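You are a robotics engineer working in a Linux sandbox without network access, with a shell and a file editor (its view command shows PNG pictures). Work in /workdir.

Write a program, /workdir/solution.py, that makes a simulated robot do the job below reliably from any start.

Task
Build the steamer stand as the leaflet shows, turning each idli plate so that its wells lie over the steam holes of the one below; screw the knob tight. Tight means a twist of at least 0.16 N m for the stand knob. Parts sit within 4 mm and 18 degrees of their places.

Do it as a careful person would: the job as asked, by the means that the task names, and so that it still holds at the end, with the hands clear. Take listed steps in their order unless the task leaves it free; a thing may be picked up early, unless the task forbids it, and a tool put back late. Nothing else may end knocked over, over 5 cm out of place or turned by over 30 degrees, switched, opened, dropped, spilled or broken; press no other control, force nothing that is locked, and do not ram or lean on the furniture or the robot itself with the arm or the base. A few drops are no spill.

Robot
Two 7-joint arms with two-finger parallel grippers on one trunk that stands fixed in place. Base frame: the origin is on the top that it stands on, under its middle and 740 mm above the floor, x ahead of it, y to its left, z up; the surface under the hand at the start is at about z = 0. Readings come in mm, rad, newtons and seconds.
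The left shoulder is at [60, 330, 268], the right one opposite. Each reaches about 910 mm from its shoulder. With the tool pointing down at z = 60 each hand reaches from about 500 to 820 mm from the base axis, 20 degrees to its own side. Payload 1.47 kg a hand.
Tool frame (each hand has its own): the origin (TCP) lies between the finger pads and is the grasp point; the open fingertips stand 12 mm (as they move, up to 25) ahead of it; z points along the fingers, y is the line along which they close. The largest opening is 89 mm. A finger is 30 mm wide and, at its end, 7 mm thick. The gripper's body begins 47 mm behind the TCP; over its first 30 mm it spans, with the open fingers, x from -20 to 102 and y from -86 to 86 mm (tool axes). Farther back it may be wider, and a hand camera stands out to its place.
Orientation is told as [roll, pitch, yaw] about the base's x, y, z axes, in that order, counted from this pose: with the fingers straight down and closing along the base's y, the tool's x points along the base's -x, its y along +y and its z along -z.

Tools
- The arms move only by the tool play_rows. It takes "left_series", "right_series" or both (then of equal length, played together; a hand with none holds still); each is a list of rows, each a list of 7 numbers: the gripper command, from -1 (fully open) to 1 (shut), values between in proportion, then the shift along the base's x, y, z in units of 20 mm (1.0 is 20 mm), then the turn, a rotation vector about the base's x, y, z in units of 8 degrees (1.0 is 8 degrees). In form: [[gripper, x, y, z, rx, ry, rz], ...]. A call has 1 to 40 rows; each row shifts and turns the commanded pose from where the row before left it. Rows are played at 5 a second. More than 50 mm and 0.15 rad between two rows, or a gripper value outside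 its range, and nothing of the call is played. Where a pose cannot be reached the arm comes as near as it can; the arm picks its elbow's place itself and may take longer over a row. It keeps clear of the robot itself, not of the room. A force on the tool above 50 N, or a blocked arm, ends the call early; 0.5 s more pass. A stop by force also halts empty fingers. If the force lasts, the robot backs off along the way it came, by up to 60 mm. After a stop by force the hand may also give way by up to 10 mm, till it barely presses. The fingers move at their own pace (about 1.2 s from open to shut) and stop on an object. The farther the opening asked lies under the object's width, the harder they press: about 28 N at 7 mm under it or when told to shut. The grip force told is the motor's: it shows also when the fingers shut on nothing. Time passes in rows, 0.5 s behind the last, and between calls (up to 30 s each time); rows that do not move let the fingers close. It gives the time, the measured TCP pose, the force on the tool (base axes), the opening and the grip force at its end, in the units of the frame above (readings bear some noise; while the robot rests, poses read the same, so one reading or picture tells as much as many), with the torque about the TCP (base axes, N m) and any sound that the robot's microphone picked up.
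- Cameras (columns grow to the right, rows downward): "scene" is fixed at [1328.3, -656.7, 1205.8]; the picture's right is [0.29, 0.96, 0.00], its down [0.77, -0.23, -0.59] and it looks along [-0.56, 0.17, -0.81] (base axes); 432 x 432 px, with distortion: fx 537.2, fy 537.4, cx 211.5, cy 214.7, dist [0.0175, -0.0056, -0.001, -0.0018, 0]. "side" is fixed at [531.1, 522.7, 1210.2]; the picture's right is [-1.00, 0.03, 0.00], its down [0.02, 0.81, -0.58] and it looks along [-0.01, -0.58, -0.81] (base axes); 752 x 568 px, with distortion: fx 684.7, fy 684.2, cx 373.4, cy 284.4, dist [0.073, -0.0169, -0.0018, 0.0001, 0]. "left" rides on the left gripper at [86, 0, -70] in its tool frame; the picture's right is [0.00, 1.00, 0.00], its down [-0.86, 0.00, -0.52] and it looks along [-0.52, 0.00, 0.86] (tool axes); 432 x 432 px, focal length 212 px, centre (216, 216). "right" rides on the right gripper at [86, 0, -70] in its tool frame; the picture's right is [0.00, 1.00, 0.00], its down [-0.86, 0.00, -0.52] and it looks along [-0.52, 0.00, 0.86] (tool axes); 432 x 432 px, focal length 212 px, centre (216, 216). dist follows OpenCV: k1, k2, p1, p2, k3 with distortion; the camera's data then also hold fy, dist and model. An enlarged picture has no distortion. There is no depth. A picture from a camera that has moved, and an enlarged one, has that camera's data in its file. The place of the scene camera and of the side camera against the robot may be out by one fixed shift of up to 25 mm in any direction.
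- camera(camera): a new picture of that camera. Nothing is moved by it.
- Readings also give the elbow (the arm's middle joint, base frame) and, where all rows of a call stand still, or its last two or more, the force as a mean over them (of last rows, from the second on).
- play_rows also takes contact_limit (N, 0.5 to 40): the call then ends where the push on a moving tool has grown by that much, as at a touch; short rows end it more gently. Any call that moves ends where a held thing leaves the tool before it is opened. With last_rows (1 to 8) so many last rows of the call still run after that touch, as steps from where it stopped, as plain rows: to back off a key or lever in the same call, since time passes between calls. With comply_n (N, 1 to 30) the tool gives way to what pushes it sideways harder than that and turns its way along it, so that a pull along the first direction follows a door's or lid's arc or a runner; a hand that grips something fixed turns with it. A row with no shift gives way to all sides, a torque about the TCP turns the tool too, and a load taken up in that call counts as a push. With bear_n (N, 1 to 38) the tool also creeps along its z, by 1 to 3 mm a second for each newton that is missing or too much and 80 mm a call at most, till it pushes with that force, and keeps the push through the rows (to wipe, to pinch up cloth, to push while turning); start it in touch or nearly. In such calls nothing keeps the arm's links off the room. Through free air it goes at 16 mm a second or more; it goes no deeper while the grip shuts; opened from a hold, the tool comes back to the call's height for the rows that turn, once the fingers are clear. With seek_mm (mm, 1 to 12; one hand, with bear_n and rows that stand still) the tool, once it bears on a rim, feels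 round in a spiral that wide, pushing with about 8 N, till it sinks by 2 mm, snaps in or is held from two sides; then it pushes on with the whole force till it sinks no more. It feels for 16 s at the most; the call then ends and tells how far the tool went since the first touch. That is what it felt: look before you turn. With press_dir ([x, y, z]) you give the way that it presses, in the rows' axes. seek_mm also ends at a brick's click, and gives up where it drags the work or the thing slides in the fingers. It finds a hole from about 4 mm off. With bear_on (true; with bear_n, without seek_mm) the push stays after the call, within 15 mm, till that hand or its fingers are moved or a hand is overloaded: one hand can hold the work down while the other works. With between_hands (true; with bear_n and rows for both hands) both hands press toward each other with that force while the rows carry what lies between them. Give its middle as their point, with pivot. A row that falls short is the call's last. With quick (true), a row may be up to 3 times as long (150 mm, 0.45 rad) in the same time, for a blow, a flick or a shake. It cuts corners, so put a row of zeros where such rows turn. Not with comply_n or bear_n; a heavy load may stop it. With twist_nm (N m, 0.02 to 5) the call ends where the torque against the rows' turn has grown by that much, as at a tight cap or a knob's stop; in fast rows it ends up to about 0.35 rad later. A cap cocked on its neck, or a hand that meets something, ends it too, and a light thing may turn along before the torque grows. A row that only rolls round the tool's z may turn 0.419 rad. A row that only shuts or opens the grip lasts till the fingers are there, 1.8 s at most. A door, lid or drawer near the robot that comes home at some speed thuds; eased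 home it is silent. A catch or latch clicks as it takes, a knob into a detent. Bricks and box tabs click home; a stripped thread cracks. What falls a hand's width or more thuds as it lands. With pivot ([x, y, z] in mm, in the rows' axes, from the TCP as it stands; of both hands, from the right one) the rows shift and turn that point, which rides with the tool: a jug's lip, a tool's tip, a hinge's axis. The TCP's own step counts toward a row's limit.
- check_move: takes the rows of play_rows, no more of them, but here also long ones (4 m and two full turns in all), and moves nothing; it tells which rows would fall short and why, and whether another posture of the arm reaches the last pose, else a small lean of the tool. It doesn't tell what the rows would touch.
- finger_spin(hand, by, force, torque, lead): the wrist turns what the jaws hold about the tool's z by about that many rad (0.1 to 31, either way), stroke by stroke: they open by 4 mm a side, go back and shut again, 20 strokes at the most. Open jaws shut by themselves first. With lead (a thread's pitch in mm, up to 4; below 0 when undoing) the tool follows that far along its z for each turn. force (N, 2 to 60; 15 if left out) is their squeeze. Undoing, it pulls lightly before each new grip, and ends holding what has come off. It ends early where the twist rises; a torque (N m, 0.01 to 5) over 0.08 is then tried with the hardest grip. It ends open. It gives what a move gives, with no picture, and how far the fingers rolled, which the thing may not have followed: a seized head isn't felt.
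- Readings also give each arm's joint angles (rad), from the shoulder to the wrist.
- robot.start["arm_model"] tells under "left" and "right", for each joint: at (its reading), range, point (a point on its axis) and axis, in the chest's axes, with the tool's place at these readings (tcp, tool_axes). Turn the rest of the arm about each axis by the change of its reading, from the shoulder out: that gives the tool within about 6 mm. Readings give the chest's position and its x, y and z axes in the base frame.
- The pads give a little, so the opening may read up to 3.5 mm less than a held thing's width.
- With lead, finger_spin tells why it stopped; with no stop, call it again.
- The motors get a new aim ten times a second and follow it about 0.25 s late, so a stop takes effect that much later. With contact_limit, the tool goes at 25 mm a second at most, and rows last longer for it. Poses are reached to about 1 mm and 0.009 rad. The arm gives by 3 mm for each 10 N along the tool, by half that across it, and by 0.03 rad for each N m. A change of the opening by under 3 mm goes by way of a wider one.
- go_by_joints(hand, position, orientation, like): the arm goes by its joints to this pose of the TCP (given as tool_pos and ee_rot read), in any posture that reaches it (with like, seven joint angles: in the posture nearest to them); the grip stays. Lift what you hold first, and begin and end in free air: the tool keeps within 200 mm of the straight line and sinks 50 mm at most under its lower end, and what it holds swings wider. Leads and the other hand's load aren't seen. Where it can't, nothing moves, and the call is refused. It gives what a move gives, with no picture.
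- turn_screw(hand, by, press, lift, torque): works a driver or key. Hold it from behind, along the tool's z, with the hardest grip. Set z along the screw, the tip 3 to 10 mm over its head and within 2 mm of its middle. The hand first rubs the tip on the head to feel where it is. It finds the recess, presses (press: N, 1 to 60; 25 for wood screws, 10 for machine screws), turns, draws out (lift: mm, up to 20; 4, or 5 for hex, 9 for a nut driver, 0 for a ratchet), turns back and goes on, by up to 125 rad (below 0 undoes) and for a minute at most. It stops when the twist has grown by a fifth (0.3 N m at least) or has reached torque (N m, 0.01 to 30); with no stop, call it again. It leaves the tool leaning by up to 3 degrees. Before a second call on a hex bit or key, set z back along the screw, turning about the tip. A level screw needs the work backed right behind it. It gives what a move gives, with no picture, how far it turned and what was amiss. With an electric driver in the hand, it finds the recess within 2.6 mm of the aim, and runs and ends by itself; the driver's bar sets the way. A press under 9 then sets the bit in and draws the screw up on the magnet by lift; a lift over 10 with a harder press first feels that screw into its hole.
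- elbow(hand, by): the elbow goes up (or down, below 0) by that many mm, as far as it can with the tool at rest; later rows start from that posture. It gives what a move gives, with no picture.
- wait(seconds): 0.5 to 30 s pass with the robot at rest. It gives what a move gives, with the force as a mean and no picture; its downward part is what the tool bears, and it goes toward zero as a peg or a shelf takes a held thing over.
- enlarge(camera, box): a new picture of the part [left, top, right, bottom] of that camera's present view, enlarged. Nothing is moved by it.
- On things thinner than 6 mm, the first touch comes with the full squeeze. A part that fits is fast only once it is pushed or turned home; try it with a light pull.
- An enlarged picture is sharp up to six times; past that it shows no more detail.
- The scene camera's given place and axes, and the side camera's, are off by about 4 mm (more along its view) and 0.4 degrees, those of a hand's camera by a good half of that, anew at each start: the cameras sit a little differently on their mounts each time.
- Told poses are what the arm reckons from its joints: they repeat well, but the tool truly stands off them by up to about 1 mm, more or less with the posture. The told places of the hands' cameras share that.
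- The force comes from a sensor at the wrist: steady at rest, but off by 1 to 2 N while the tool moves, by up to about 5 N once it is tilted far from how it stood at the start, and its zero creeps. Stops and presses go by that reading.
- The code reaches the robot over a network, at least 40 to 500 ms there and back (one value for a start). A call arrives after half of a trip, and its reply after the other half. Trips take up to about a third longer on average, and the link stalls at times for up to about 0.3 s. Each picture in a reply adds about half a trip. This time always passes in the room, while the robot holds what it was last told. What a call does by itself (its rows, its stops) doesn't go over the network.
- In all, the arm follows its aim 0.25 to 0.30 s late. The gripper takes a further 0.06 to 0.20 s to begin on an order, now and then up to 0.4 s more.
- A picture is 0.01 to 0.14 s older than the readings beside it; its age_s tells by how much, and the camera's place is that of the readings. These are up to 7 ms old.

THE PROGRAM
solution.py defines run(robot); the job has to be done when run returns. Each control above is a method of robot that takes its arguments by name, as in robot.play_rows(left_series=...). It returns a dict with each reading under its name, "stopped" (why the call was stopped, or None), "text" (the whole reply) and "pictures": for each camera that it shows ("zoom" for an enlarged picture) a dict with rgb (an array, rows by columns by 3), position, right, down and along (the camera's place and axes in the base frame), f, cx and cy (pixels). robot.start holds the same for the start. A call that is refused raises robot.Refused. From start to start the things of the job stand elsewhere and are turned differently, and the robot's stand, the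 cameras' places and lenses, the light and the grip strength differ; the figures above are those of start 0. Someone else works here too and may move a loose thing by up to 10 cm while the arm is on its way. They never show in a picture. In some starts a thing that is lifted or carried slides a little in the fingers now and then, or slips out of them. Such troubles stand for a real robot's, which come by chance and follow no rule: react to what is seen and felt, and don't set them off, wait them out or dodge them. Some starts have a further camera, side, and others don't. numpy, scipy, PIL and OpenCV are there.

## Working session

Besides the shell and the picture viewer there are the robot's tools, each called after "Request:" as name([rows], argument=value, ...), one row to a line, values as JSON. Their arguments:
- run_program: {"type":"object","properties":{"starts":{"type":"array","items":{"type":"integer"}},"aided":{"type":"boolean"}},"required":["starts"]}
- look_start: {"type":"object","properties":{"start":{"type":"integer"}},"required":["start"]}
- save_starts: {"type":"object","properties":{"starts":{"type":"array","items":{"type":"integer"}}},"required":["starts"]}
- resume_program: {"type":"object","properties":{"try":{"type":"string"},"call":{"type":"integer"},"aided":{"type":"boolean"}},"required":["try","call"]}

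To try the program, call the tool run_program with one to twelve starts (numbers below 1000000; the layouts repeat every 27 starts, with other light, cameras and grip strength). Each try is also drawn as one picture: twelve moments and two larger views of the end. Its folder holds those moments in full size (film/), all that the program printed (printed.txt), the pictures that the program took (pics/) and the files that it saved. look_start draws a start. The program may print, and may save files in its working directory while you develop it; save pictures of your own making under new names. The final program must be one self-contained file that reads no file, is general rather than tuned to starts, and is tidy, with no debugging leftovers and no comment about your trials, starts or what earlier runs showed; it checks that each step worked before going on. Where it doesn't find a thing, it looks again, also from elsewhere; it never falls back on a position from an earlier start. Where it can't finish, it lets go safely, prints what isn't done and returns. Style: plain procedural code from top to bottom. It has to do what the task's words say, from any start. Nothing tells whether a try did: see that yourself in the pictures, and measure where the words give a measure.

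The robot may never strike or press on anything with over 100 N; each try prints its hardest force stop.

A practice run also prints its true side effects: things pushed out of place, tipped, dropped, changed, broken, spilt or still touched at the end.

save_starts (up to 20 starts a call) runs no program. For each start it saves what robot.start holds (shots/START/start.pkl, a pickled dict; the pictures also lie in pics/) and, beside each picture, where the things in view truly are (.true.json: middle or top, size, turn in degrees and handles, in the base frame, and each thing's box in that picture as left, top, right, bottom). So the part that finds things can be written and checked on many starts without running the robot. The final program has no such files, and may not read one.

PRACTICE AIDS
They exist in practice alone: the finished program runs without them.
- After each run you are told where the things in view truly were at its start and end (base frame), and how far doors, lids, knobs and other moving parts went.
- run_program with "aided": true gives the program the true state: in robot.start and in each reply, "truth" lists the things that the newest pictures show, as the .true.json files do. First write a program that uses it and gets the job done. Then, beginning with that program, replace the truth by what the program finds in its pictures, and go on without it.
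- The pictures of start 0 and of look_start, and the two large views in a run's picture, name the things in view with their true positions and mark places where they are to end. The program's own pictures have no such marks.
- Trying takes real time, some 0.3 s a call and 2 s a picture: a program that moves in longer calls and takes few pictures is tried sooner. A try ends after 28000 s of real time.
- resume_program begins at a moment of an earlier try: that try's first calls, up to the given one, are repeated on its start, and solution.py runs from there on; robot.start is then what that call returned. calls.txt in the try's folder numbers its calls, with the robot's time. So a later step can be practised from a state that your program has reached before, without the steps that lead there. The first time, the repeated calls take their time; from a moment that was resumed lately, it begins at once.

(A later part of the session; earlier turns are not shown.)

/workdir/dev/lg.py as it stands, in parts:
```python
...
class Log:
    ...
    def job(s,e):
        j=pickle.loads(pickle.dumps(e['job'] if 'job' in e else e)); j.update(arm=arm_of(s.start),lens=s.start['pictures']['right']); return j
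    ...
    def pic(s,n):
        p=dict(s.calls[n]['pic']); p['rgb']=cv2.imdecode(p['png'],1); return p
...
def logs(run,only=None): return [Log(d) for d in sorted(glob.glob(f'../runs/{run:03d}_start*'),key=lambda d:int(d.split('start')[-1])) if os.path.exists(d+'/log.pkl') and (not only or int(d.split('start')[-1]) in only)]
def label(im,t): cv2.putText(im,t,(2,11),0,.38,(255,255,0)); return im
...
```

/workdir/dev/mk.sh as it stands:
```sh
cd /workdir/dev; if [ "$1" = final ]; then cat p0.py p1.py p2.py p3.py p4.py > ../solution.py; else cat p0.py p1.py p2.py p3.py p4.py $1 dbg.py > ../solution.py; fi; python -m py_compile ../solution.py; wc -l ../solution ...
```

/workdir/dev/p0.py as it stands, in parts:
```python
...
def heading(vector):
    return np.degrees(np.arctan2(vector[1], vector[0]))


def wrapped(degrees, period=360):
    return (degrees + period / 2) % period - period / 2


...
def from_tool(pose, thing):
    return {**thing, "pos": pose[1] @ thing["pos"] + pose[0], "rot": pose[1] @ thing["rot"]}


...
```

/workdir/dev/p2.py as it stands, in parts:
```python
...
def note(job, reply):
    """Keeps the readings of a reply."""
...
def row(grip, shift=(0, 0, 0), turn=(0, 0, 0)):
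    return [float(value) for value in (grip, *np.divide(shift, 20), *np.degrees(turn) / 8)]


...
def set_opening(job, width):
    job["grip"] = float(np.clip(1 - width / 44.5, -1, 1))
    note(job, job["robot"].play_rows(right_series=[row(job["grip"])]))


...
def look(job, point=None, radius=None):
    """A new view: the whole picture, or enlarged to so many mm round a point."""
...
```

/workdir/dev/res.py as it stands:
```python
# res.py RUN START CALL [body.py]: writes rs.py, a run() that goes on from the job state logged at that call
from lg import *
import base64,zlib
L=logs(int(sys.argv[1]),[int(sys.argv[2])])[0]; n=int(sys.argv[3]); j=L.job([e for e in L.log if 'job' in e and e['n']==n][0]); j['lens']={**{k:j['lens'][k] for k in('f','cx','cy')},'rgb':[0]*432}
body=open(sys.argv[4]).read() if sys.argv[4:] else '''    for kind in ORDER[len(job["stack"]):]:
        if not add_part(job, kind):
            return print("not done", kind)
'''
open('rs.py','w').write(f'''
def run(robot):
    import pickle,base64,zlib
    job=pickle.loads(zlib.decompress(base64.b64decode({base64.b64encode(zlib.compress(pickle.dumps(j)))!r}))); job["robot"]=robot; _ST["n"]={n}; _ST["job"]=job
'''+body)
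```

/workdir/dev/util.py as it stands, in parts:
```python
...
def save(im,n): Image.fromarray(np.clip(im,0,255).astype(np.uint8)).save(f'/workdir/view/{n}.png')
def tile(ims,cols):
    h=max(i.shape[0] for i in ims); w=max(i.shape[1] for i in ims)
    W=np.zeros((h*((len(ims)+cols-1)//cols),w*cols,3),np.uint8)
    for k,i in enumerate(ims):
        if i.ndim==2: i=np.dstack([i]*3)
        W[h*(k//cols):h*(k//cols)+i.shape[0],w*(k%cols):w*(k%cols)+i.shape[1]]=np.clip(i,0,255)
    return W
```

Request:
resume_program(try="012_start81", call=396, aided=true)

```text
start 81: the program ran to its end; ended at 1752 s after 699 calls; force stops 0; side effects: none; picture: runs/013_start81/film.png
truly, at the start (base frame, mm): steamer stand middle [501.0, -395.0, 107.0], turned 130.0 degrees; dhokla pan middle [883.0, -596.0, 23.0], turned 131.0 degrees; short spacer middle [602.0, -163.0, 7.0], turned 45.0 degrees; dhokla pan middle [676.0, -725.0, 23.0], turned -152.0 degrees; long spacer middle [660.0, -213.0, 13.0], turned -104.0 degrees; idli plate middle [554.0, -567.0, 24.0], turned -134.0 degrees; long spacer middle [638.0, -334.0, 13.0], turned -113.0 degrees; idli plate middle [408.0, -203.0, 24.0], turned 44.0 degrees; long spacer middle [638.0, -247.0, 13.0], turned -55.0 degrees; idli plate middle [182.0, -162.0, 24.0], turned 35.0 degrees; long spacer middle [404.0, -480.0, 13.0], turned 58.0 degrees; idli plate middle [303.0, 31.0, 22.0], turned 27.0 degrees; short spacer middle [406.0, -335.0, 19.0], turned 121.0 degrees; stand knob middle [687.0, -270.0, 13.0], turned 162.0 degrees; plate board middle [341.0, -175.0, 6.0], turned 135.0 degrees; steamer stand leaflet middle [283.0, -619.0, 133.0], turned 123.0 degrees
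truly, at the end (base frame, mm): steamer stand middle [500.0, -403.0, 107.0], turned 31.0 degrees; dhokla pan middle [500.0, -403.0, 61.0], turned -5.0 degrees; short spacer middle [501.0, -402.0, 193.0], turned -94.0 degrees; dhokla pan middle [500.0, -403.0, 25.0], turned 88.0 degrees; long spacer middle [500.0, -402.0, 113.0], turned 129.0 degrees; idli plate middle [500.0, -402.0, 98.0], turned 90.0 degrees; long spacer middle [500.0, -403.0, 85.0], turned 103.0 degrees; idli plate middle [501.0, -403.0, 126.0], turned -90.0 degrees; long spacer middle [501.0, -403.0, 142.0], turned -166.0 degrees; idli plate middle [500.0, -402.0, 183.0], turned -95.0 degrees; long spacer middle [500.0, -403.0, 170.0], turned 88.0 degrees; idli plate middle [501.0, -402.0, 155.0], turned -151.0 degrees; short spacer middle [500.0, -402.0, 43.0], turned 0.0 degrees; stand knob middle [500.0, -403.0, 214.0], turned 66.0 degrees; plate board middle [341.0, -175.0, 6.0], turned 135.0 degrees
451 refused go_by_joints it found no way there; nothing moved
453 refused go_by_joints it found no way there; nothing moved
454 refused go_by_joints it found no way there; nothing moved
455 refused go_by_joints it found no way there; nothing moved
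456 refused go_by_joints it found no way there; nothing moved
461 refused go_by_joints it found no way there; nothing moved
462 refused go_by_joints it found no way there; nothing moved
463 refused go_by_joints it found no way there; nothing moved
464 refused go_by_joints it found no way there; nothing moved
465 refused go_by_joints it found no way there; nothing moved
['clock: 974.6', 'right_tool_pos: [500.5, -404.1, 239.7]', 'right_force: [0.6, 0.0, -0.1]', 'right_mean force: [0.63, 0.15, -0.77]', 'right_ft_torque: [-0.01, 0.08, -0.01]', 'right_opening: 49.2', 'right_grasp_force: 0.0', 'fingers rolled: 18.151', 'strokes: 7'] None 7.1
['clock: 1039.2', 'right_tool_pos: [501.5, -403.3, 237.0]', 'right_force: [0.5, 0.1, -0.3]', 'right_mean force: [0.43, 0.19, -0.31]', 'right_ft_torque: [-0.02, 0.06, -0.01]', 'right_opening: 50.0', 'right_grasp_force: 0.1', 'fingers rolled: 15.708', 'strokes: 6'] None 4.4
['clock: 1103.5', 'right_tool_pos: [500.8, -402.8, 236.0]', 'right_force: [0.6, 0.0, -0.2]', 'right_mean force: [0.58, 0.07, -0.28]', 'right_ft_torque: [-0.01, 0.08, -0.01]', 'right_opening: 49.2', 'right_grasp_force: 0.0', 'fingers rolled: 7.47', 'strokes: 7'] None 3.4
['clock: 1182.9', 'right_tool_pos: [502.8, -401.3, 235.9]', 'right_force: [0.7, -0.3, -0.3]', 'right_mean force: [0.73, -0.22, -0.31]', 'right_ft_torque: [0.03, 0.09, -0.01]', 'right_opening: 48.1', 'right_grasp_force: 0.1', 'fingers rolled: 9.233', 'strokes: 10'] None 3.3
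['clock: 1263.6', 'right_tool_pos: [501.3, -402.7, 236.5]', 'right_force: [0.8, 0.0, -0.5]', 'right_mean force: [0.77, -0.05, -0.38]', 'right_ft_torque: [-0.01, 0.1, -0.02]', 'right_opening: 48.5', 'right_grasp_force: 0.0', 'fingers rolled: 9.407', 'strokes: 10'] None 3.9
not done knob
396fetch 404survey 448sight_ 449find_s 449travel 451travel 453travel 454travel 454travel 455travel 465set_do 503set_do 596add_pa 634find_s 644travel 652survey 686travel 702fetch 703find_s 713travel 721survey 749travel 764fetch 765find_s 774travel 782survey 810travel 826fetch 827find_s 836travel 844survey 882travel 899fetch 900find_s 909travel 917survey 946travel 961fetch 962find_s 971travel 979survey 1011travel 1027fetch 1028find_s 1038travel 1046survey 1079travel
clock 1744.7 calls 1095 cpu 98
```

View /workdir/runs/013_start81/film.png

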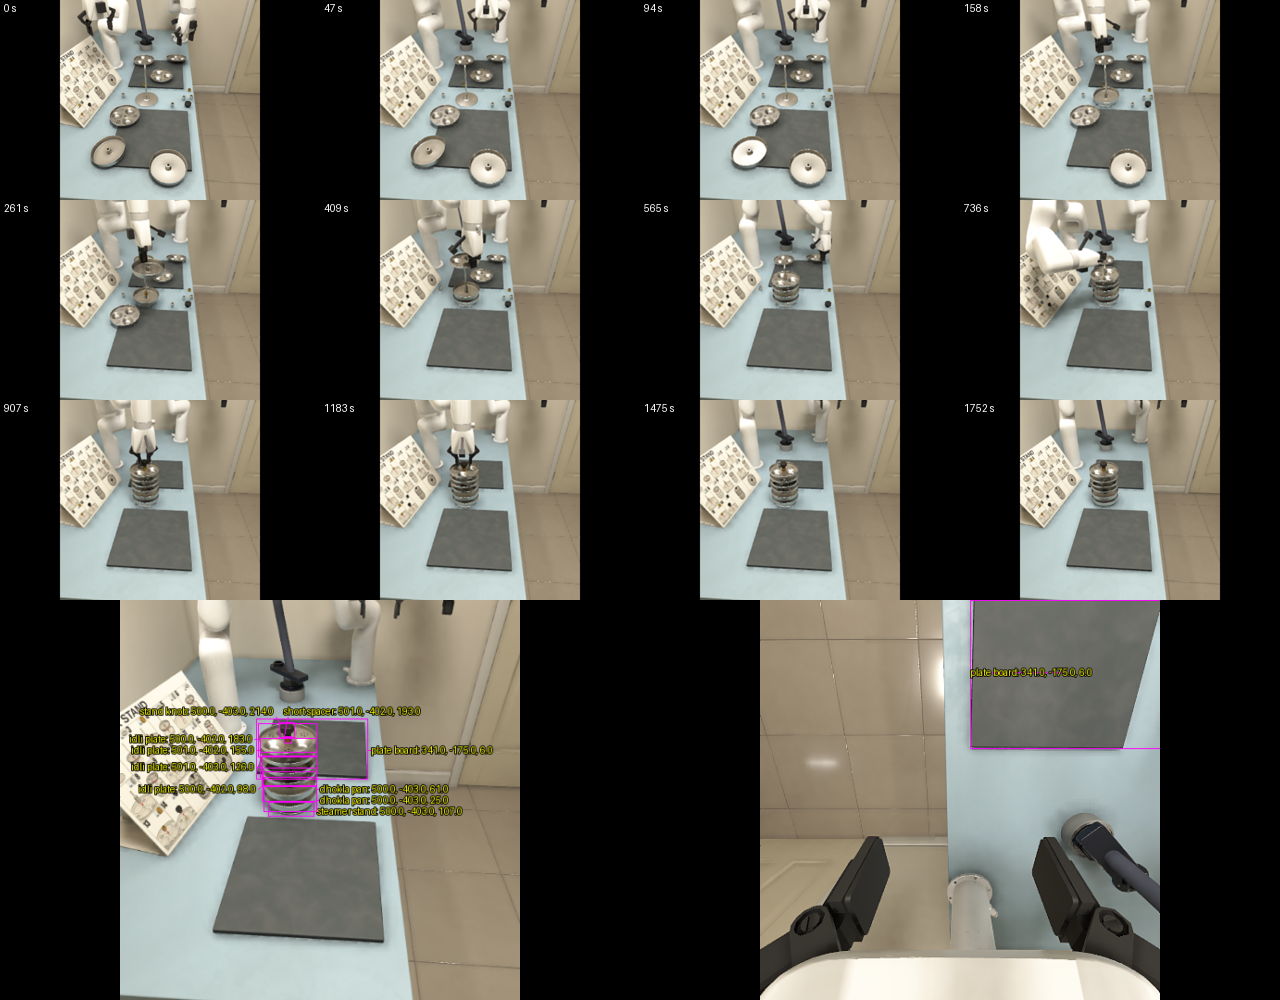

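```bash
cd /workdir/dev && python tr.py 13 81 436 475; python tr.py 13 81 475 640 f | head -70
```

```text
436 enlarge
  436 small_part_in long (342.4,-458.5,14.2) tilt 90 s0.54 
  436 rise True 
  436 fetch True 
  436 plan_grasp long (340.0,-458.1,8.6) cost 249 open 25 lean 0 
437 637s play 1 (476.5,-448.4,351.9) F(0.3,-0.2,-0.4) o 24.9 
438 638s go_b  (406.5,-485.3,319.8) F(0.5,0.0,-0.2) o 24.9 
439 640s go_b  (343.0,-457.2,135.6) F(0.3,-0.2,-0.3) o 24.9 
  439 look_again True 
440 enlarge
  440 small_part_in long (340.6,-458.5,7.5) tilt 90 s0.67 
  440 plan_grasp long (341.0,-458.8,8.6) cost 247 open 25 lean 0 
  440 take True 
441 642s play 5 (330.7,-450.2,61.1) F(0.2,-0.2,-0.3) o 24.9 
442 645s play 9 contact=6 (331.0,-450.3,30.4) F(0.1,-0.3,-0.3) o 24.9 
443 646s play 1 (331.1,-450.3,30.6) F(0.1,-0.1,-0.1) o 16.3 
  443 rise True 
444 648s play 4 (330.7,-449.8,75.4) F(0.3,0.0,-0.7) o 16.3 
445 650s play 5 (343.4,-455.4,135.8) F(0.1,-0.3,-0.8) o 16.3 
  445 measure_held True 
446 enlarge
  446 plan_threading [np.int64(75), [[[array([ 407.16, -484.43,  320.  ]), array([[ 0.76, -0.65,  0.  ],
       [-0.65, - 
  446 place None 
  446 plan_threading [np.int64(75), [[[array([ 407.16, -484.43,  320.  ]), array([[ 0.76, -0.65,  0.  ],
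       [-0.65, - 
447 652s go_b  (407.0,-484.6,319.7) F(0.2,0.1,-0.8) o 16.3 
448 657s go_b  (468.7,-499.1,287.1) F(0.0,0.5,-0.6) o 16.3 
  448 sight_rod False 
449 enlarge
  449 rod_in tip (507.7,-398.1,0.1) tilt 0 s0.21 
  449 find_stand False 
450 659s go_b  (468.6,-500.0,319.7) F(-0.1,0.3,-0.6) o 16.3 
451 go_by_joints
452 660s go_b  (468.3,-499.6,400.6) F(-0.1,0.5,-0.5) o 16.3 
453 go_by_joints
454 go_by_joints
455 go_by_joints
456 go_by_joints
457 668s go_b  (311.4,-71.5,353.9) F(0.2,-0.4,-0.7) o 16.3 
458 camera
459 672s go_b  (707.5,-464.9,341.3) F(0.3,-0.3,-0.9) o 16.3 
460 camera
  460 plan_threading [np.int64(75), [[[array([ 468.52, -498.53,  320.  ]), array([[ 0.01,  0.99, -0.13],
       [ 0.  ,   
461 go_by_joints
  461 rise True 
  461 plan_threading [np.int64(75), [[[array([ 468.52, -498.53,  320.  ]), array([[ 0.01,  0.99, -0.13],
       [ 0.  ,   
462 go_by_joints
  462 rise True 
  462 plan_threading [np.int64(75), [[[array([ 468.52, -498.53,  320.  ]), array([[ 0.01,  0.99, -0.13],
       [ 0.  ,   
463 go_by_joints
  463 rise True 
  463 plan_threading [np.int64(75), [[[array([ 468.52, -498.53,  320.  ]), array([[ 0.01,  0.99, -0.13],
       [ 0.  ,   
464 go_by_joints
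  464 rise True 
  464 plan_threading [np.int64(75), [[[array([ 468.52, -498.53,  320.  ]), array([[ 0.01,  0.99, -0.13],
       [ 0.  ,   
465 go_by_joints
  465 rise True 
  465 set_down None 
466 677s go_b  (448.6,-93.7,113.0) F(0.2,-0.3,-0.7) o 16.3 
  466 measure_held True 
467 enlarge
468 682s play 15 contact=5 (447.1,-93.6,47.5) F(0.0,-0.3,-0.7) o 16.3 
469 684s play 9 contact=2.5 (447.1,-93.4,43.8) F(0.0,-0.1,-0.1) o 16.3 stopped in row 7 (right hand): the force on the tool changed
  469 let_go None 
470 685s play 1 (447.1,-93.5,43.8) F(0.1,-0.4,-0.3) o 27.6 
  470 rise True 
471 688s play 7 (447.0,-93.6,123.2) F(0.3,-0.3,-0.3) o 27.6 
  471 inspect None 
472 690s go_b  (527.3,-401.1,294.8) F(0.1,-0.3,-0.6) o 27.6 
  472 part_on_seat None 
473 enlarge
  473 rod_in tip (501.3,-396.8,0.0) tilt 0 s0.72 
474 enlarge
475 694s go_b  (498.0,-423.6,295.6) F(0.1,0.2,-0.5) o 27.6 
  475 part_on_seat None 
  475 part_on_seat None 
  476 rod_in tip (500.9,-396.8,0.0) tilt 0 s0.71 
  478 part_on_seat None 
  479 rod_in tip (501.1,-396.1,-0.0) tilt 0 s0.83 
  480 rise True 
  480 fetch True 
  480 plan_grasp long (436.7,-84.8,21.1) cost 145 open 31 lean 15 
  482 look_again True 
  483 plan_grasp long (456.1,-100.9,20.6) cost 143 open 31 lean 15 
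  483 take True 
  486 rise True 
  488 measure_held True 
  489 plan_threading [np.int64(120), [[[array([440.71, -87.63, 320.  ]), array([[-0.74,  0.64,  0.2 ],
       [ 0.62,  0. 
  489 place None 
  489 plan_threading [np.int64(120), [[[array([440.71, -87.63, 320.  ]), array([[-0.74,  0.64,  0.2 ],
       [ 0.62,  0. 
  491 sight_rod True 
  492 rod_in tip (501.0,-397.5,0.0) tilt 0 s0.63 
  494 rod_in tip (501.2,-397.5,-0.1) tilt 0 s0.72 
  494 measure_held True 
  495 thread True 
  498 measure_held True 
  499 slide_down None 
  501 measure_held True 
  502 rise True 
  503 set_down None 
  505 measure_held True 
  508 let_go None 
  509 rise True 
  510 inspect None 
  511 part_on_seat None 
  512 rod_in tip (500.8,-396.7,-0.4) tilt 0 s0.81 
  514 part_on_seat None 
  515 rod_in tip (500.8,-396.8,-0.4) tilt 0 s0.70 
  517 part_on_seat None 
  518 rod_in tip (500.9,-397.0,-0.4) tilt 0 s0.73 
  519 rise True 
  519 fetch True 
  519 plan_grasp long (441.0,-104.4,20.6) cost 135 open 31 lean 15 
  521 look_again True 
  522 plan_grasp long (440.8,-105.4,20.6) cost 135 open 31 lean 15 
  522 take True 
  525 rise True 
  527 measure_held True 
  528 plan_threading [np.int64(225), [[[array([ 579.02, -325.81,  294.27]), array([[-0.1 , -0.92, -0.37],
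       [-0.24,  
  528 place None 
  528 plan_threading [np.int64(225), [[[array([ 579.02, -325.81,  294.27]), array([[-0.1 , -0.92, -0.37],
       [-0.24,  
  529 sight_rod True 
  530 rod_in tip (501.2,-395.8,-0.5) tilt 0 s0.83 
  532 rod_in tip (500.7,-395.9,-0.4) tilt 0 s0.76 
  532 measure_held True 
  533 thread True 
  536 measure_held True 
  537 slide_down None 
  539 let_go None 
  540 rise True 
  541 inspect None 
  543 part_on_seat long (501.3,-396.6,156.3) tilt 0 s0.63 
  544 rod_in tip (500.9,-396.8,-1.0) tilt 0 s0.73 
  545 add_part True cpu2
  545 rise True 
  545 fetch True 
  545 plan_grasp idli (179.0,-162.1,20.8) cost 133 open 22 lean 1 
  547 look_again True 
  548 plan_grasp idli (179.8,-162.3,22.6) cost 131 open 22 lean 1 
  548 take True 
  551 rise True 
```

```bash
cd /workdir/dev && python tr.py 13 81 495 503; python tr.py 13 81 596 640 | cut -c1-170; cat > t20.py <<'E'
from lg import *
L=logs(int(sys.argv[1]),[int(sys.argv[2])])[0]
for n,e in L.calls.items():
    if int(sys.argv[3])<=n<=int(sys.argv[4]) and 'pic' in e:
        print(n,[(t['name'][:6],t['centre'],t.get('turn',t.get('turn_deg'))) for t in e['out'].get('truth') or [] if t['centre'][2]>100])
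E
python t20.py 13 81 606 626
```

```text
495 enlarge
  495 thread True 
496 723s play 4 (503.8,-418.3,252.0) F(-0.1,0.2,-0.4) o 16.7 
497 725s play 5 contact=4 (503.8,-419.5,237.7) F(-0.1,0.3,-0.4) o 16.7 
498 728s play 10 contact=6 (504.0,-419.2,226.4) F(-0.3,0.4,-0.3) o 16.7 
  498 measure_held True 
499 enlarge
  499 slide_down None 
500 731s play 8 contact=8 (503.7,-419.0,191.4) F(-0.1,0.5,-0.4) o 16.7 
501 733s play 11 contact=2.5 (504.4,-419.2,188.1) F(-0.3,1.0,-0.7) o 16.7 stopped in row 7 (right hand): the force on the tool changed
  501 measure_held True 
502 enlarge
  502 rise True 
503 736s play 7 (504.3,-420.0,268.1) F(-0.2,0.3,-0.7) o 16.7 
  503 set_down None 
596 enlarge
  596 add_part False cpu81
  596 rise True 
  596 fetch True 
  596 plan_grasp knob (686.1,-268.9,-0.0) cost 120 open 47 lean 0 
597 884s play 1 (527.0,-401.4,315.2) F(0.1,0.0,-0.3) o 46.7 
598 886s go_b  (685.5,-268.6,138.0) F(0.0,0.0,-0.1) o 46.7 
  598 look_again True 
599 enlarge
  599 small_part_in knob (686.8,-269.8,-0.1) tilt 0 s0.60 
  599 plan_grasp knob (686.9,-269.8,-0.0) cost 119 open 47 lean 0 
  599 take True 
600 888s play 5 (686.9,-269.7,64.5) F(0.2,0.1,-0.1) o 46.7 
601 891s play 9 contact=6 (687.5,-270.2,33.1) F(0.3,-0.2,0.0) o 46.7 
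602 892s play 1 (687.4,-270.2,33.4) F(0.2,-0.2,0.2) o 32.9 
  602 rise True 
603 894s play 5 (687.1,-269.6,78.3) F(0.2,0.1,-0.6) o 32.9 
604 896s play 5 (687.2,-269.6,138.9) F(0.2,0.2,-0.4) o 32.9 
  604 measure_held True 
605 enlarge
  605 plan_threading [np.int64(45), [[[array([ 481.69, -340.72,  307.12]), array([[ 0.92, -0.38, -0.02],
       [-0.38, - 
  605 place None 
  605 plan_threading [np.int64(45), [[[array([ 481.69, -340.72,  307.12]), array([[ 0.92, -0.38, -0.02],
       [-0.38, - 
606 898s go_b  (481.3,-341.6,307.2) F(0.4,-0.2,-0.3) o 32.9 
  606 sight_rod True 
607 enlarge
  607 rod_in tip (500.6,-397.3,-0.4) tilt 0 s0.74 
608 901s play 5 (468.9,-424.1,277.4) F(0.2,0.2,-0.3) o 32.9 
609 enlarge
  609 rod_in tip (500.7,-397.3,-0.6) tilt 0 s0.61 
  609 measure_held True 
610 enlarge
  610 thread True 
611 903s play 3 (500.6,-396.8,264.8) F(0.2,-0.1,-0.2) o 32.9 
612 905s play 5 contact=4 (501.8,-397.2,250.0) F(0.2,-0.1,-0.3) o 32.9 
613 907s play 7 contact=6 (501.3,-397.5,243.1) F(-0.2,1.2,-0.5) o 32.9 
  613 measure_held True 
614 enlarge
  614 screw_knob None 
615 909s play 6 contact=3 (501.3,-397.2,241.9) F(-1.1,1.9,-0.3) o 32.9 stopped in row 3 (right hand): the force on the tool changed
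616 975s fing  by=31 force=15 torque=0.25 lead=1.25 (500.5,-404.1,239.7) F(0.6,0.0,-0.1) o 49.2 
617 camera
618 1039s fing  by=31 force=15 torque=0.25 lead=1.25 (501.5,-403.3,237.0) F(0.5,0.1,-0.3) o 50.0 
619 camera
620 1104s fing  by=31 force=15 torque=0.25 lead=1.25 (500.8,-402.8,236.0) F(0.6,0.0,-0.2) o 49.2 
621 camera
622 1183s fing  by=31 force=15 torque=0.25 lead=1.25 (502.8,-401.3,235.9) F(0.7,-0.3,-0.3) o 48.1 
623 camera
624 1264s fing  by=31 force=15 torque=0.25 lead=1.25 (501.3,-402.7,236.5) F(0.8,0.0,-0.5) o 48.5 
625 camera
  625 let_go None 
626 1266s play 1 (501.3,-402.7,236.5) F(0.9,-0.1,-0.4) o 60.4 
  626 rise True 
627 1267s play 5 (500.6,-402.6,286.7) F(0.7,-0.1,-0.3) o 60.4 
  627 inspect None 
628 1269s go_b  (527.0,-401.5,328.8) F(0.7,-0.1,-0.2) o 60.4 
  628 part_on_seat None 
629 enlarge
630 1272s go_b  (496.5,-424.2,328.7) F(0.9,0.1,-0.3) o 60.4 
  630 part_on_seat None 
631 enlarge
632 1276s go_b  (504.7,-370.9,329.0) F(0.8,-0.3,-0.6) o 60.4 
  632 part_on_seat None 
633 enlarge
  633 rise True 
634 1279s play 1 (504.5,-370.8,328.8) F(0.8,-0.2,-0.5) o 88.7 
  634 find_stand False 
635 1282s go_b  (504.7,-264.2,351.5) F(0.9,-0.2,-0.4) o 88.7 
636 camera
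637 enlarge
  637 rod_in tip (502.0,-388.3,-0.0) tilt 0 s0.23 
638 1285s go_b  (695.3,-285.3,344.8) F(0.6,-0.4,-0.3) o 88.7 
639 camera
640 enlarge
  640 rod_in tip (499.2,-388.6,0.0) tilt 0 s0.20 
607 [('steame', [501.0, -397.0, 107.0], None), ('short ', [501.0, -397.0, 193.0], None), ('long s', [501.0, -398.0, 113.0], None), ('idli p', [501.0, -397.0, 126.0], None), ('long s', [501.0, -397.0, 142.0], None), ('idli p', [500.0, -398.0, 183.0], None), ('long s', [501.0, -397.0, 170.0], None), ('idli p', [500.0, -398.0, 155.0], None), ('stand ', [481.0, -341.0, 287.0], None), ('steame', [283.0, -619.0, 133.0], None)]
609 [('steame', [501.0, -397.0, 107.0], None), ('short ', [501.0, -397.0, 193.0], None), ('long s', [501.0, -398.0, 113.0], None), ('idli p', [501.0, -397.0, 126.0], None), ('long s', [501.0, -397.0, 142.0], None), ('idli p', [500.0, -398.0, 183.0], None), ('long s', [501.0, -397.0, 170.0], None), ('idli p', [500.0, -398.0, 155.0], None), ('stand ', [468.0, -424.0, 257.0], None), ('steame', [283.0, -619.0, 133.0], None)]
610 [('steame', [501.0, -397.0, 107.0], None), ('short ', [501.0, -397.0, 193.0], None), ('long s', [501.0, -398.0, 113.0], None), ('idli p', [501.0, -397.0, 126.0], None), ('long s', [501.0, -397.0, 142.0], None), ('idli p', [500.0, -398.0, 183.0], None), ('long s', [501.0, -397.0, 170.0], None), ('idli p', [500.0, -398.0, 155.0], None), ('stand ', [468.0, -424.0, 257.0], None), ('steame', [283.0, -619.0, 133.0], None)]
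614 [('steame', [501.0, -397.0, 107.0], None), ('short ', [501.0, -397.0, 193.0], None), ('long s', [501.0, -398.0, 113.0], None), ('idli p', [501.0, -397.0, 126.0], None), ('long s', [501.0, -397.0, 142.0], None), ('idli p', [500.0, -398.0, 183.0], None), ('long s', [501.0, -397.0, 170.0], None), ('idli p', [500.0, -398.0, 155.0], None), ('stand ', [501.0, -398.0, 223.0], None), ('steame', [283.0, -619.0, 133.0], None)]
617 [('steame', [502.0, -404.0, 107.0], None), ('short ', [502.0, -404.0, 193.0], None), ('long s', [501.0, -405.0, 113.0], None), ('idli p', [502.0, -404.0, 126.0], None), ('long s', [502.0, -404.0, 142.0], None), ('idli p', [501.0, -405.0, 183.0], None), ('long s', [502.0, -405.0, 170.0], None), ('idli p', [501.0, -404.0, 155.0], None), ('stand ', [502.0, -404.0, 218.0], None), ('steame', [283.0, -619.0, 133.0], None)]
619 [('steame', [501.0, -404.0, 107.0], None), ('short ', [502.0, -404.0, 193.0], None), ('long s', [501.0, -404.0, 113.0], None), ('idli p', [502.0, -404.0, 126.0], None), ('long s', [502.0, -404.0, 142.0], None), ('idli p', [501.0, -404.0, 183.0], None), ('long s', [502.0, -404.0, 170.0], None), ('idli p', [501.0, -403.0, 155.0], None), ('stand ', [501.0, -404.0, 215.0], None), ('steame', [283.0, -619.0, 133.0], None)]
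621 [('steame', [502.0, -404.0, 107.0], None), ('short ', [501.0, -404.0, 193.0], None), ('long s', [502.0, -404.0, 113.0], None), ('idli p', [501.0, -404.0, 126.0], None), ('long s', [501.0, -404.0, 142.0], None), ('idli p', [502.0, -404.0, 183.0], None), ('long s', [502.0, -404.0, 170.0], None), ('idli p', [501.0, -405.0, 155.0], None), ('stand ', [502.0, -404.0, 214.0], None), ('steame', [283.0, -619.0, 133.0], None)]
623 [('steame', [502.0, -401.0, 107.0], None), ('short ', [503.0, -401.0, 193.0], None), ('long s', [503.0, -401.0, 113.0], None), ('idli p', [502.0, -402.0, 126.0], None), ('long s', [502.0, -402.0, 142.0], None), ('idli p', [503.0, -401.0, 183.0], None), ('long s', [502.0, -401.0, 170.0], None), ('idli p', [503.0, -402.0, 155.0], None), ('stand ', [502.0, -401.0, 214.0], None), ('steame', [283.0, -619.0, 133.0], None)]
625 [('steame', [500.0, -403.0, 107.0], None), ('short ', [501.0, -402.0, 193.0], None), ('long s', [500.0, -402.0, 113.0], None), ('idli p', [501.0, -403.0, 126.0], None), ('long s', [501.0, -403.0, 142.0], None), ('idli p', [500.0, -402.0, 183.0], None), ('long s', [500.0, -403.0, 170.0], None), ('idli p', [501.0, -402.0, 155.0], None), ('stand ', [500.0, -403.0, 214.0], None), ('steame', [283.0, -619.0, 133.0], None)]
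```

```bash
cd /workdir/dev && cat > t20.py <<'E'
from lg import *
L=logs(int(sys.argv[1]),[int(sys.argv[2])])[0]
for n,e in L.calls.items():
    if int(sys.argv[3])<=n<=int(sys.argv[4]) and 'pic' in e:
        T=sorted([t for t in e['out'].get('truth') or [] if t['centre'][2]>90 and 'leaf' not in t['name'] and 'long' not in t['name']],key=lambda t:t['centre'][2])
        if len(sys.argv)>5: print(T[-1]); break
        print(n,T[0]['centre'][:2] if T else '',' '.join(f"{t['name'][:5]}{t['centre'][2]:.0f}:{[v for k,v in t.items() if 'turn' in k or 'yaw' in k][0]}" for t in T))
E
python t20.py 13 81 617 617 x; python t20.py 13 81 610 626; python - <<'E'
import sys; sys.argv=['x']
from lg import *
L=logs(13,[81])[0]
print(repr(L.calls[620]['out']['text'])); print({k:v for k,v in L.calls[620]['out'].items() if not k.startswith(('left','right','chest','text','truth'))})
ims=[label(L.pic(n)['rgb'].copy(),str(n)) for n in (449,502,614,617,629,631)]
save(tile(ims,3))
E
```

```text
{'name': 'stand knob', 'centre': [502.0, -404.0, 218.0], 'size': [33.0, 33.0, 26.0], 'yaw': -163.0, 'tilt': 0, 'foot_top_z': [205.0, 231.0]}
610 [500.0, -398.0] idli 98:-135.0 steam107:130.0 idli 126:45.0 idli 155:-15.0 idli 183:45.0 short193:45.0 stand257:157.0
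614 [500.0, -398.0] idli 98:-135.0 steam107:130.0 idli 126:45.0 idli 155:-15.0 idli 183:45.0 short193:45.0 stand223:157.0
617 [501.0, -404.0] idli 98:170.0 steam107:75.0 idli 126:-10.0 idli 155:-70.0 idli 183:-10.0 short193:-10.0 stand218:-163.0
619 [501.0, -404.0] idli 98:169.0 steam107:74.0 idli 126:-11.0 idli 155:-71.0 idli 183:-11.0 short193:-11.0 stand215:17.0
621 [502.0, -405.0] idli 98:-77.0 steam107:-166.0 idli 126:103.0 idli 155:43.0 idli 183:102.0 short193:102.0 stand214:-128.0
623 [503.0, -401.0] idli 98:17.0 steam107:-60.0 idli 126:-163.0 idli 155:137.0 idli 183:-166.0 short193:-165.0 stand214:-25.0
625 [500.0, -402.0] idli 98:90.0 steam107:31.0 idli 126:-90.0 idli 155:-151.0 idli 183:-95.0 short193:-94.0 stand214:66.0
'clock: 1103.5\nleft_tool_pos: [379.9, 379.1, 339.3]\nleft_ee_rot: [0.002, -0.002, 0.597]\nleft_force: [-0.9, 0.7, -0.1]\nleft_mean force: [-0.83, 0.71, -0.15]\nleft_ft_torque: [-0.09, -0.12, 0.0]\nleft_opening: 88.7\nleft_grasp_force: 0.1\nleft_joint angles: [0.239, -0.553, -0.286, 2.206, -0.152, 1.471, -2.536]\nleft_elbow: [-45.1, 371.0, 544.0]\nright_tool_pos: [500.8, -402.8, 236.0]\nright_ee_rot: [0.0, 0.014, 2.253]\nright_force: [0.6, 0.0, -0.2]\nright_mean force: [0.58, 0.07, -0.28]\nright_ft_torque: [-0.01, 0.08, -0.01]\nright_opening: 49.2\nright_grasp_force: 0.0\nright_joint angles: [-0.105, -0.087, -0.052, 2.117, -0.016, 1.101, 0.738]\nright_elbow: [86.0, -336.0, 563.9]\nchest position: [-0.1, 0.0, 268.0]\nchest axes: [[1.0, 0.0, 0.0], [0.0, 1.0, 0.0], [0.0, 0.0, 1.0]]\nfingers rolled: 7.47\nstrokes: 7'
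{'stopped': None, 'clock': 1103.5, 'fingers rolled': 7.47, 'strokes': 7}Traceback (most recent call last):
  File "<stdin>", line 6, in <module>
TypeError: save() missing 1 required positional argument: 'n'
```

View /workdir/dev/view/a.png

```text
The path /workdir/dev/view/a.png does not exist. Please provide a valid path.
```

```bash
cd /workdir/dev && cat util.py tv.py; ls ../view | head -3
```

```text
import numpy as np,cv2,json,glob
from PIL import Image
def load(f):
    f=f[:-4] if f.endswith('.png') else f
    d=json.load(open(f+'.json'))
    for k in('position','right','down','along'): d[k]=np.array(d[k],float)
    d['rgb']=np.array(Image.open(f+'.png').convert('RGB')); return d
def proj(p,X):
    d=np.asarray(X,float)-p['position']; z=d@p['along']
    return np.stack([p['cx']+p['f']*(d@p['right'])/z,p['cy']+p['f']*(d@p['down'])/z],-1)
def ray(p,u,v):
    d=p['along']+p['right']*(u-p['cx'])/p['f']+p['down']*(v-p['cy'])/p['f']; return d/np.linalg.norm(d)
def ortho(p,O,A,B,ar,br,k,grid=0):
    a=np.arange(ar[0],ar[1],1/k); b=np.arange(br[0],br[1],1/k)
    X=np.array(O,float)+a[None,:,None]*np.array(A)+b[:,None,None]*np.array(B)
    uv=proj(p,X).astype(np.float32)
    im=cv2.remap(p['rgb'],uv[...,0],uv[...,1],cv2.INTER_CUBIC)
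    if grid:
        o=im.copy()
        for x in range(int(np.ceil(ar[0]/grid))*grid,int(ar[1]),grid):
            c=int((x-ar[0])*k); cv2.line(o,(c,0),(c,9999),(255,0,0),1); cv2.putText(im,str(x),(c,10),0,.33,(255,255,0));cv2.putText(o,str(x),(c,10),0,.33,(255,255,0))
        for x in range(int(np.ceil(br[0]/grid))*grid,int(br[1]),grid):
            c=int((x-br[0])*k); cv2.line(o,(0,c),(9999,c),(255,0,0),1); cv2.putText(im,str(x),(0,c),0,.33,(255,255,0));cv2.putText(o,str(x),(0,c),0,.33,(255,255,0))
        im=cv2.addWeighted(im,.7,o,.3,0)
    return im
def save(im,n): Image.fromarray(np.clip(im,0,255).astype(np.uint8)).save(f'/workdir/view/{n}.png')
def tile(ims,cols):
    h=max(i.shape[0] for i in ims); w=max(i.shape[1] for i in ims)
    W=np.zeros((h*((len(ims)+cols-1)//cols),w*cols,3),np.uint8)
    for k,i in enumerate(ims):
        if i.ndim==2: i=np.dstack([i]*3)
        W[h*(k//cols):h*(k//cols)+i.shape[0],w*(k%cols):w*(k%cols)+i.shape[1]]=np.clip(i,0,255)
    return W
import pickle,sys,time
import numpy as np,cv2
from util import save,tile
exec(open('p0.py').read()+open('p1.py').read())
np.set_printoptions(suppress=True,linewidth=200,precision=2)
S8=[27,29,30,33,34,35,12,13,19,21]
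KN={'dhokla pan':'pan','idli plate':'idli','long spacer':'long','short spacer':'short','stand knob':'knob','steamer stand':'stand','steamer stand leaflet':'leaflet','plate board':'board','pan board':'board'}
def log8(s): return pickle.load(open(f'../runs/008_start{s}/log.pkl','rb'))
def mk(p):
    v=dict(eye=np.array(p['position'],float),axes=np.array([p['right'],p['down'],p['along']],float).T,f=p['f'],centre=np.array([p['cx'],p['cy']])-.5,rgb=p['rgb'].astype(np.float32))
    m=np.ones(p['rgb'].shape[:2],np.uint8)
    for poly in ([(0,340),(85,285),(110,243),(142,243),(145,325),(100,368),(330,368),(290,325),(292,243),(325,243),(350,285),(432,340),(432,432),(0,432)],):
        q=(np.array(poly)-216)/212.3*p['f']+[p['cx'],p['cy']]; cv2.fillPoly(m,[q.astype(np.int32)],0)
    v['clear']=m; return v
def draw(v,things,k=2,crop=None):
    im=cv2.resize(np.clip(v['rgb'],0,255).astype(np.uint8),None,fx=k,fy=k,interpolation=cv2.INTER_CUBIC)
    for t in things:
        px=drawn_outline(v,t)[1]
        for u,w in px: cv2.circle(im,(int(round((u+.5)*k-.5)),int(round((w+.5)*k-.5))),1,(255,0,0),-1)
    if crop:
        c=((project(v,outline(things[0],v['eye'])[0]).mean(0)+.5)*k); im=cv2.getRectSubPix(im,(crop,crop),(float(int(c[0]))+.5,float(int(c[1]))+.5))
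    return im
def mkc(p,s):
    v=mk(p); x=pickle.load(open('cal8.pkl','rb'))[s]
    return dict(v,eye=v['eye']+v['axes']@x[:3],axes=v['axes']@turned(np.radians(x[3:6])))
def rz_map(items,rs,zs,centres=[(0,0)],n=72):
    "mean edge strength of rings (r,z) over (view,thing) items"
    M=np.zeros((len(zs),len(rs))); N=0
    a=np.arange(n)*2*np.pi/n; e=np.c_[np.cos(a),np.sin(a),0*a]; tg=np.c_[-np.sin(a),np.cos(a),0*a]
    for v,t in items:
        g=cv2.GaussianBlur(v['rgb'].mean(2),(0,0),.6); gx=cv2.Sobel(g,-1,1,0)/8; gy=cv2.Sobel(g,-1,0,1)/8
        for c in centres:
            P=(np.r_[c,0]+rs[None,:,None,None]*e+zs[:,None,None,None]*Z)@t['rot'].T+t['pos']
            px=project(v,P); al=unit(project(v,P+.1*tg@t['rot'].T)-px); co=[px[...,1],px[...,0]]
            d=map_coordinates(gx,co,order=1)*al[...,1]-map_coordinates(gy,co,order=1)*al[...,0]
            M+=(np.sqrt(np.abs(d))*map_coordinates(v['clear'],co,order=0)).mean(2); N+=1
    return M/N
def show_rz(M,rs,zs,k=6):
    im=cv2.applyColorMap((255*(M-M.min())/np.ptp(M)).astype(np.uint8),cv2.COLORMAP_JET)[::-1,:,::-1]; im=cv2.resize(im,(400,300),interpolation=cv2.INTER_LINEAR).copy()
    pk=peaks(M,M.min()+.35*np.ptp(M),7)[:5]; print('   peaks r,z',[(round(float(rs[u]),2),round(float(zs[w]),1),round(float(M[w,u]),2)) for u,w in pk])
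    cv2.putText(im,f'r {rs[0]:.0f}..{rs[-1]:.0f} z {zs[0]:.0f}..{zs[-1]:.0f}',(3,14),0,.5,(255,255,255)); return im
a.png
b.png
scenes0.png
```

```bash
cd /workdir/dev && cat > pics.py <<'E'
from lg import *
# pics.py run start n n n ...
L=logs(int(sys.argv[1]),[int(sys.argv[2])])[0]
ims=[label(L.pic(int(n))['rgb'].copy(),n) for n in sys.argv[3:]]
save(tile(ims,min(3,len(ims))),'a')
E
python pics.py 13 81 449 502 614 617 629 631
```

```text
(no output)
```

View /workdir/view/a.png

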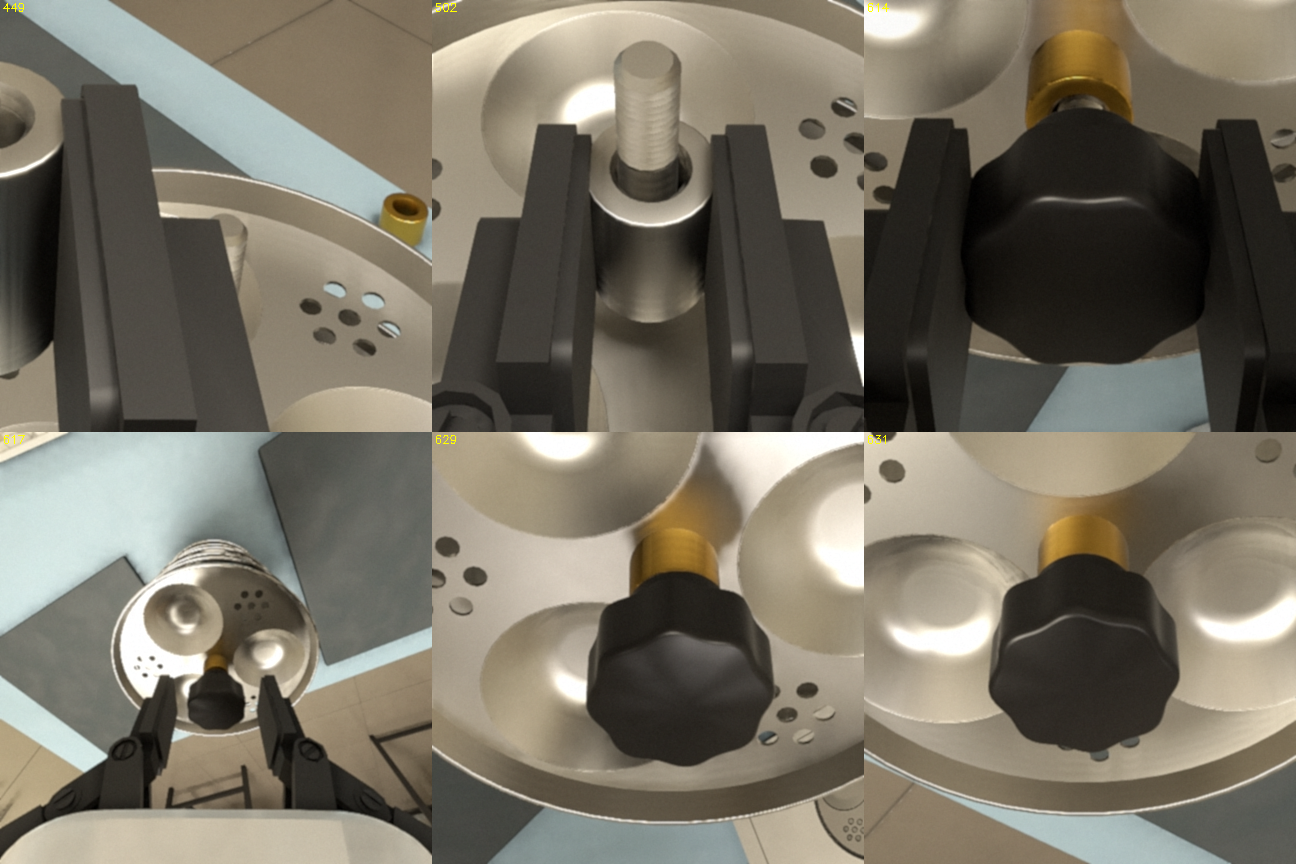

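```bash
cd /workdir/dev && grep -n -i "finger_spin" ../runs/013_start81/calls.txt | cut -c1-150 | head -3; head -c 400 ../runs/013_start81/calls.txt; wc -l ../runs/013_start81/calls.txt
```

```text
606:606 974.6 s finger_spin
608:608 1039.2 s finger_spin
610:610 1103.5 s finger_spin
1 4.7 s play_rows
2 7.7 s go_by_joints
3 7.9 s camera
4 10.5 s go_by_joints
5 10.8 s camera
6 12.8 s go_by_joints
7 13.1 s camera
8 14.8 s go_by_joints
9 15.2 s camera
10 15.7 s enlarge
11 18.1 s go_by_joints
12 18.4 s enlarge
13 20.2 s go_by_joints
14 20.7 s enlarge
15 24.2 s go_by_joints
16 24.5 s enlarge
17 28.1 s go_by_joints
18 28.4 s enlarge
19 30.6 s go_by_joints
20 30.9 s enlarge
21 33.4 s1085 ../runs/013_start81/calls.txt
```

```bash
cd /workdir/dev && cat > b1.py <<'E'
    def turn(angle, step, **options):
        pos, rot = job["pose"]
        centre = from_tool(job["pose"], job["held"])["pos"]
        count = int(abs(angle) / step) + 1
        before = np.array(robot.wait(seconds=0.5)["right_ft_torque"])
        r = note(job, robot.play_rows(right_series=[row(job["grip"], turn=np.radians(angle / count) * Z)] * count, pivot=(centre - pos).tolist(), **options))
        print(_ST["n"], round(r["clock"]), "turn", round(wrapped(heading(job["pose"][1][:, 0]) - heading(rot[:, 0]) - angle) + angle), r["right_tool_pos"], r["right_ee_rot"][:2], r["right_force"], np.round(r["right_ft_torque"] - before, 2), r["right_opening"], r["right_joint angles"][6], (r["stopped"] or "")[:90])
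        return r
    for k in range(13):
        angle = -min(270, np.degrees(2.6 - job["joints"][6]))
        r = turn(angle, 8.3, bear_n=8, twist_nm=0.1)
        look(job)
        if r["stopped"]: break
        pos, rot = job["pose"]
        set_opening(job, 44)
        back = 45 * int(np.degrees(job["joints"][6] + 2.7) / 45)
        turn(back, 8.3)
        set_opening(job, 0)
        print("   grip", job["opening"])
E
python res.py 13 81 614 b1.py && sh mk.sh rs.py
```

```text
Traceback (most recent call last):
  File "/workdir/dev/res.py", line 4, in <module>
    L=logs(int(sys.argv[1]),[int(sys.argv[2])])[0]; n=int(sys.argv[3]); j=L.job([e for e in L.log if 'job' in e and e['n']==n][0]); j['lens']={**{k:j['lens'][k] for k in('f','cx','cy')},'rgb':[0]*432}
                                                                          ~~~~~^^^^^^^^^^^^^^^^^^^^^^^^^^^^^^^^^^^^^^^^^^^^^^^^^^^
  File "/workdir/dev/lg.py", line 10, in job
    j=pickle.loads(pickle.dumps(e['job'] if 'job' in e else e)); j.update(arm=arm_of(s.start),lens=s.start['pictures']['right']); return j
                                                                                                   ~~~~~~~~~~~~~~~~~~~^^^^^^^^^
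KeyError: 'right'
```

Request:
resume_program(try="013_start81", call=604, aided=true)

```text
start 81: the program ran to its end; ended at 1449 s after 570 calls; force stops 0; side effects: none; picture: runs/014_start81/film.png
truly, at the start (base frame, mm): steamer stand middle [501.0, -395.0, 107.0], turned 130.0 degrees; dhokla pan middle [883.0, -596.0, 23.0], turned 131.0 degrees; short spacer middle [602.0, -163.0, 7.0], turned 45.0 degrees; dhokla pan middle [676.0, -725.0, 23.0], turned -152.0 degrees; long spacer middle [660.0, -213.0, 13.0], turned -104.0 degrees; idli plate middle [554.0, -567.0, 24.0], turned -134.0 degrees; long spacer middle [638.0, -334.0, 13.0], turned -113.0 degrees; idli plate middle [408.0, -203.0, 24.0], turned 44.0 degrees; long spacer middle [638.0, -247.0, 13.0], turned -55.0 degrees; idli plate middle [182.0, -162.0, 24.0], turned 35.0 degrees; long spacer middle [404.0, -480.0, 13.0], turned 58.0 degrees; idli plate middle [303.0, 31.0, 22.0], turned 27.0 degrees; short spacer middle [406.0, -335.0, 19.0], turned 121.0 degrees; stand knob middle [687.0, -270.0, 13.0], turned 162.0 degrees; plate board middle [341.0, -175.0, 6.0], turned 135.0 degrees; steamer stand leaflet middle [283.0, -619.0, 133.0], turned 123.0 degrees
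truly, at the end (base frame, mm): steamer stand middle [482.0, -415.0, 107.0], turned 124.0 degrees; dhokla pan middle [482.0, -415.0, 61.0], turned 126.0 degrees; short spacer middle [482.0, -414.0, 179.0], turned 40.0 degrees; dhokla pan middle [482.0, -416.0, 25.0], turned -158.0 degrees; idli plate middle [482.0, -415.0, 98.0], turned -138.0 degrees; idli plate middle [482.0, -415.0, 126.0], turned 41.0 degrees; idli plate middle [483.0, -415.0, 169.0], turned 40.0 degrees; long spacer middle [452.0, -441.0, 156.0], turned 120.0 degrees; idli plate middle [482.0, -415.0, 155.0], turned -20.0 degrees; stand knob middle [482.0, -415.0, 222.0], turned 134.0 degrees; plate board middle [341.0, -175.0, 6.0], turned 135.0 degrees
not done long
396add_pa 396fetch 400find_s 410travel 418survey 465travel 483fetch 484find_s 493travel 501survey 548travel 567fetch 568find_s 578travel 586survey 630travel 648fetch 649find_s 659travel 668survey 710travel 726fetch 727find_s 737travel 745survey 791travel 808fetch 809find_s 819travel 828survey 870travel 886fetch 887find_s 896travel 905survey 951travel
clock 1442.2 calls 966 cpu 104
```

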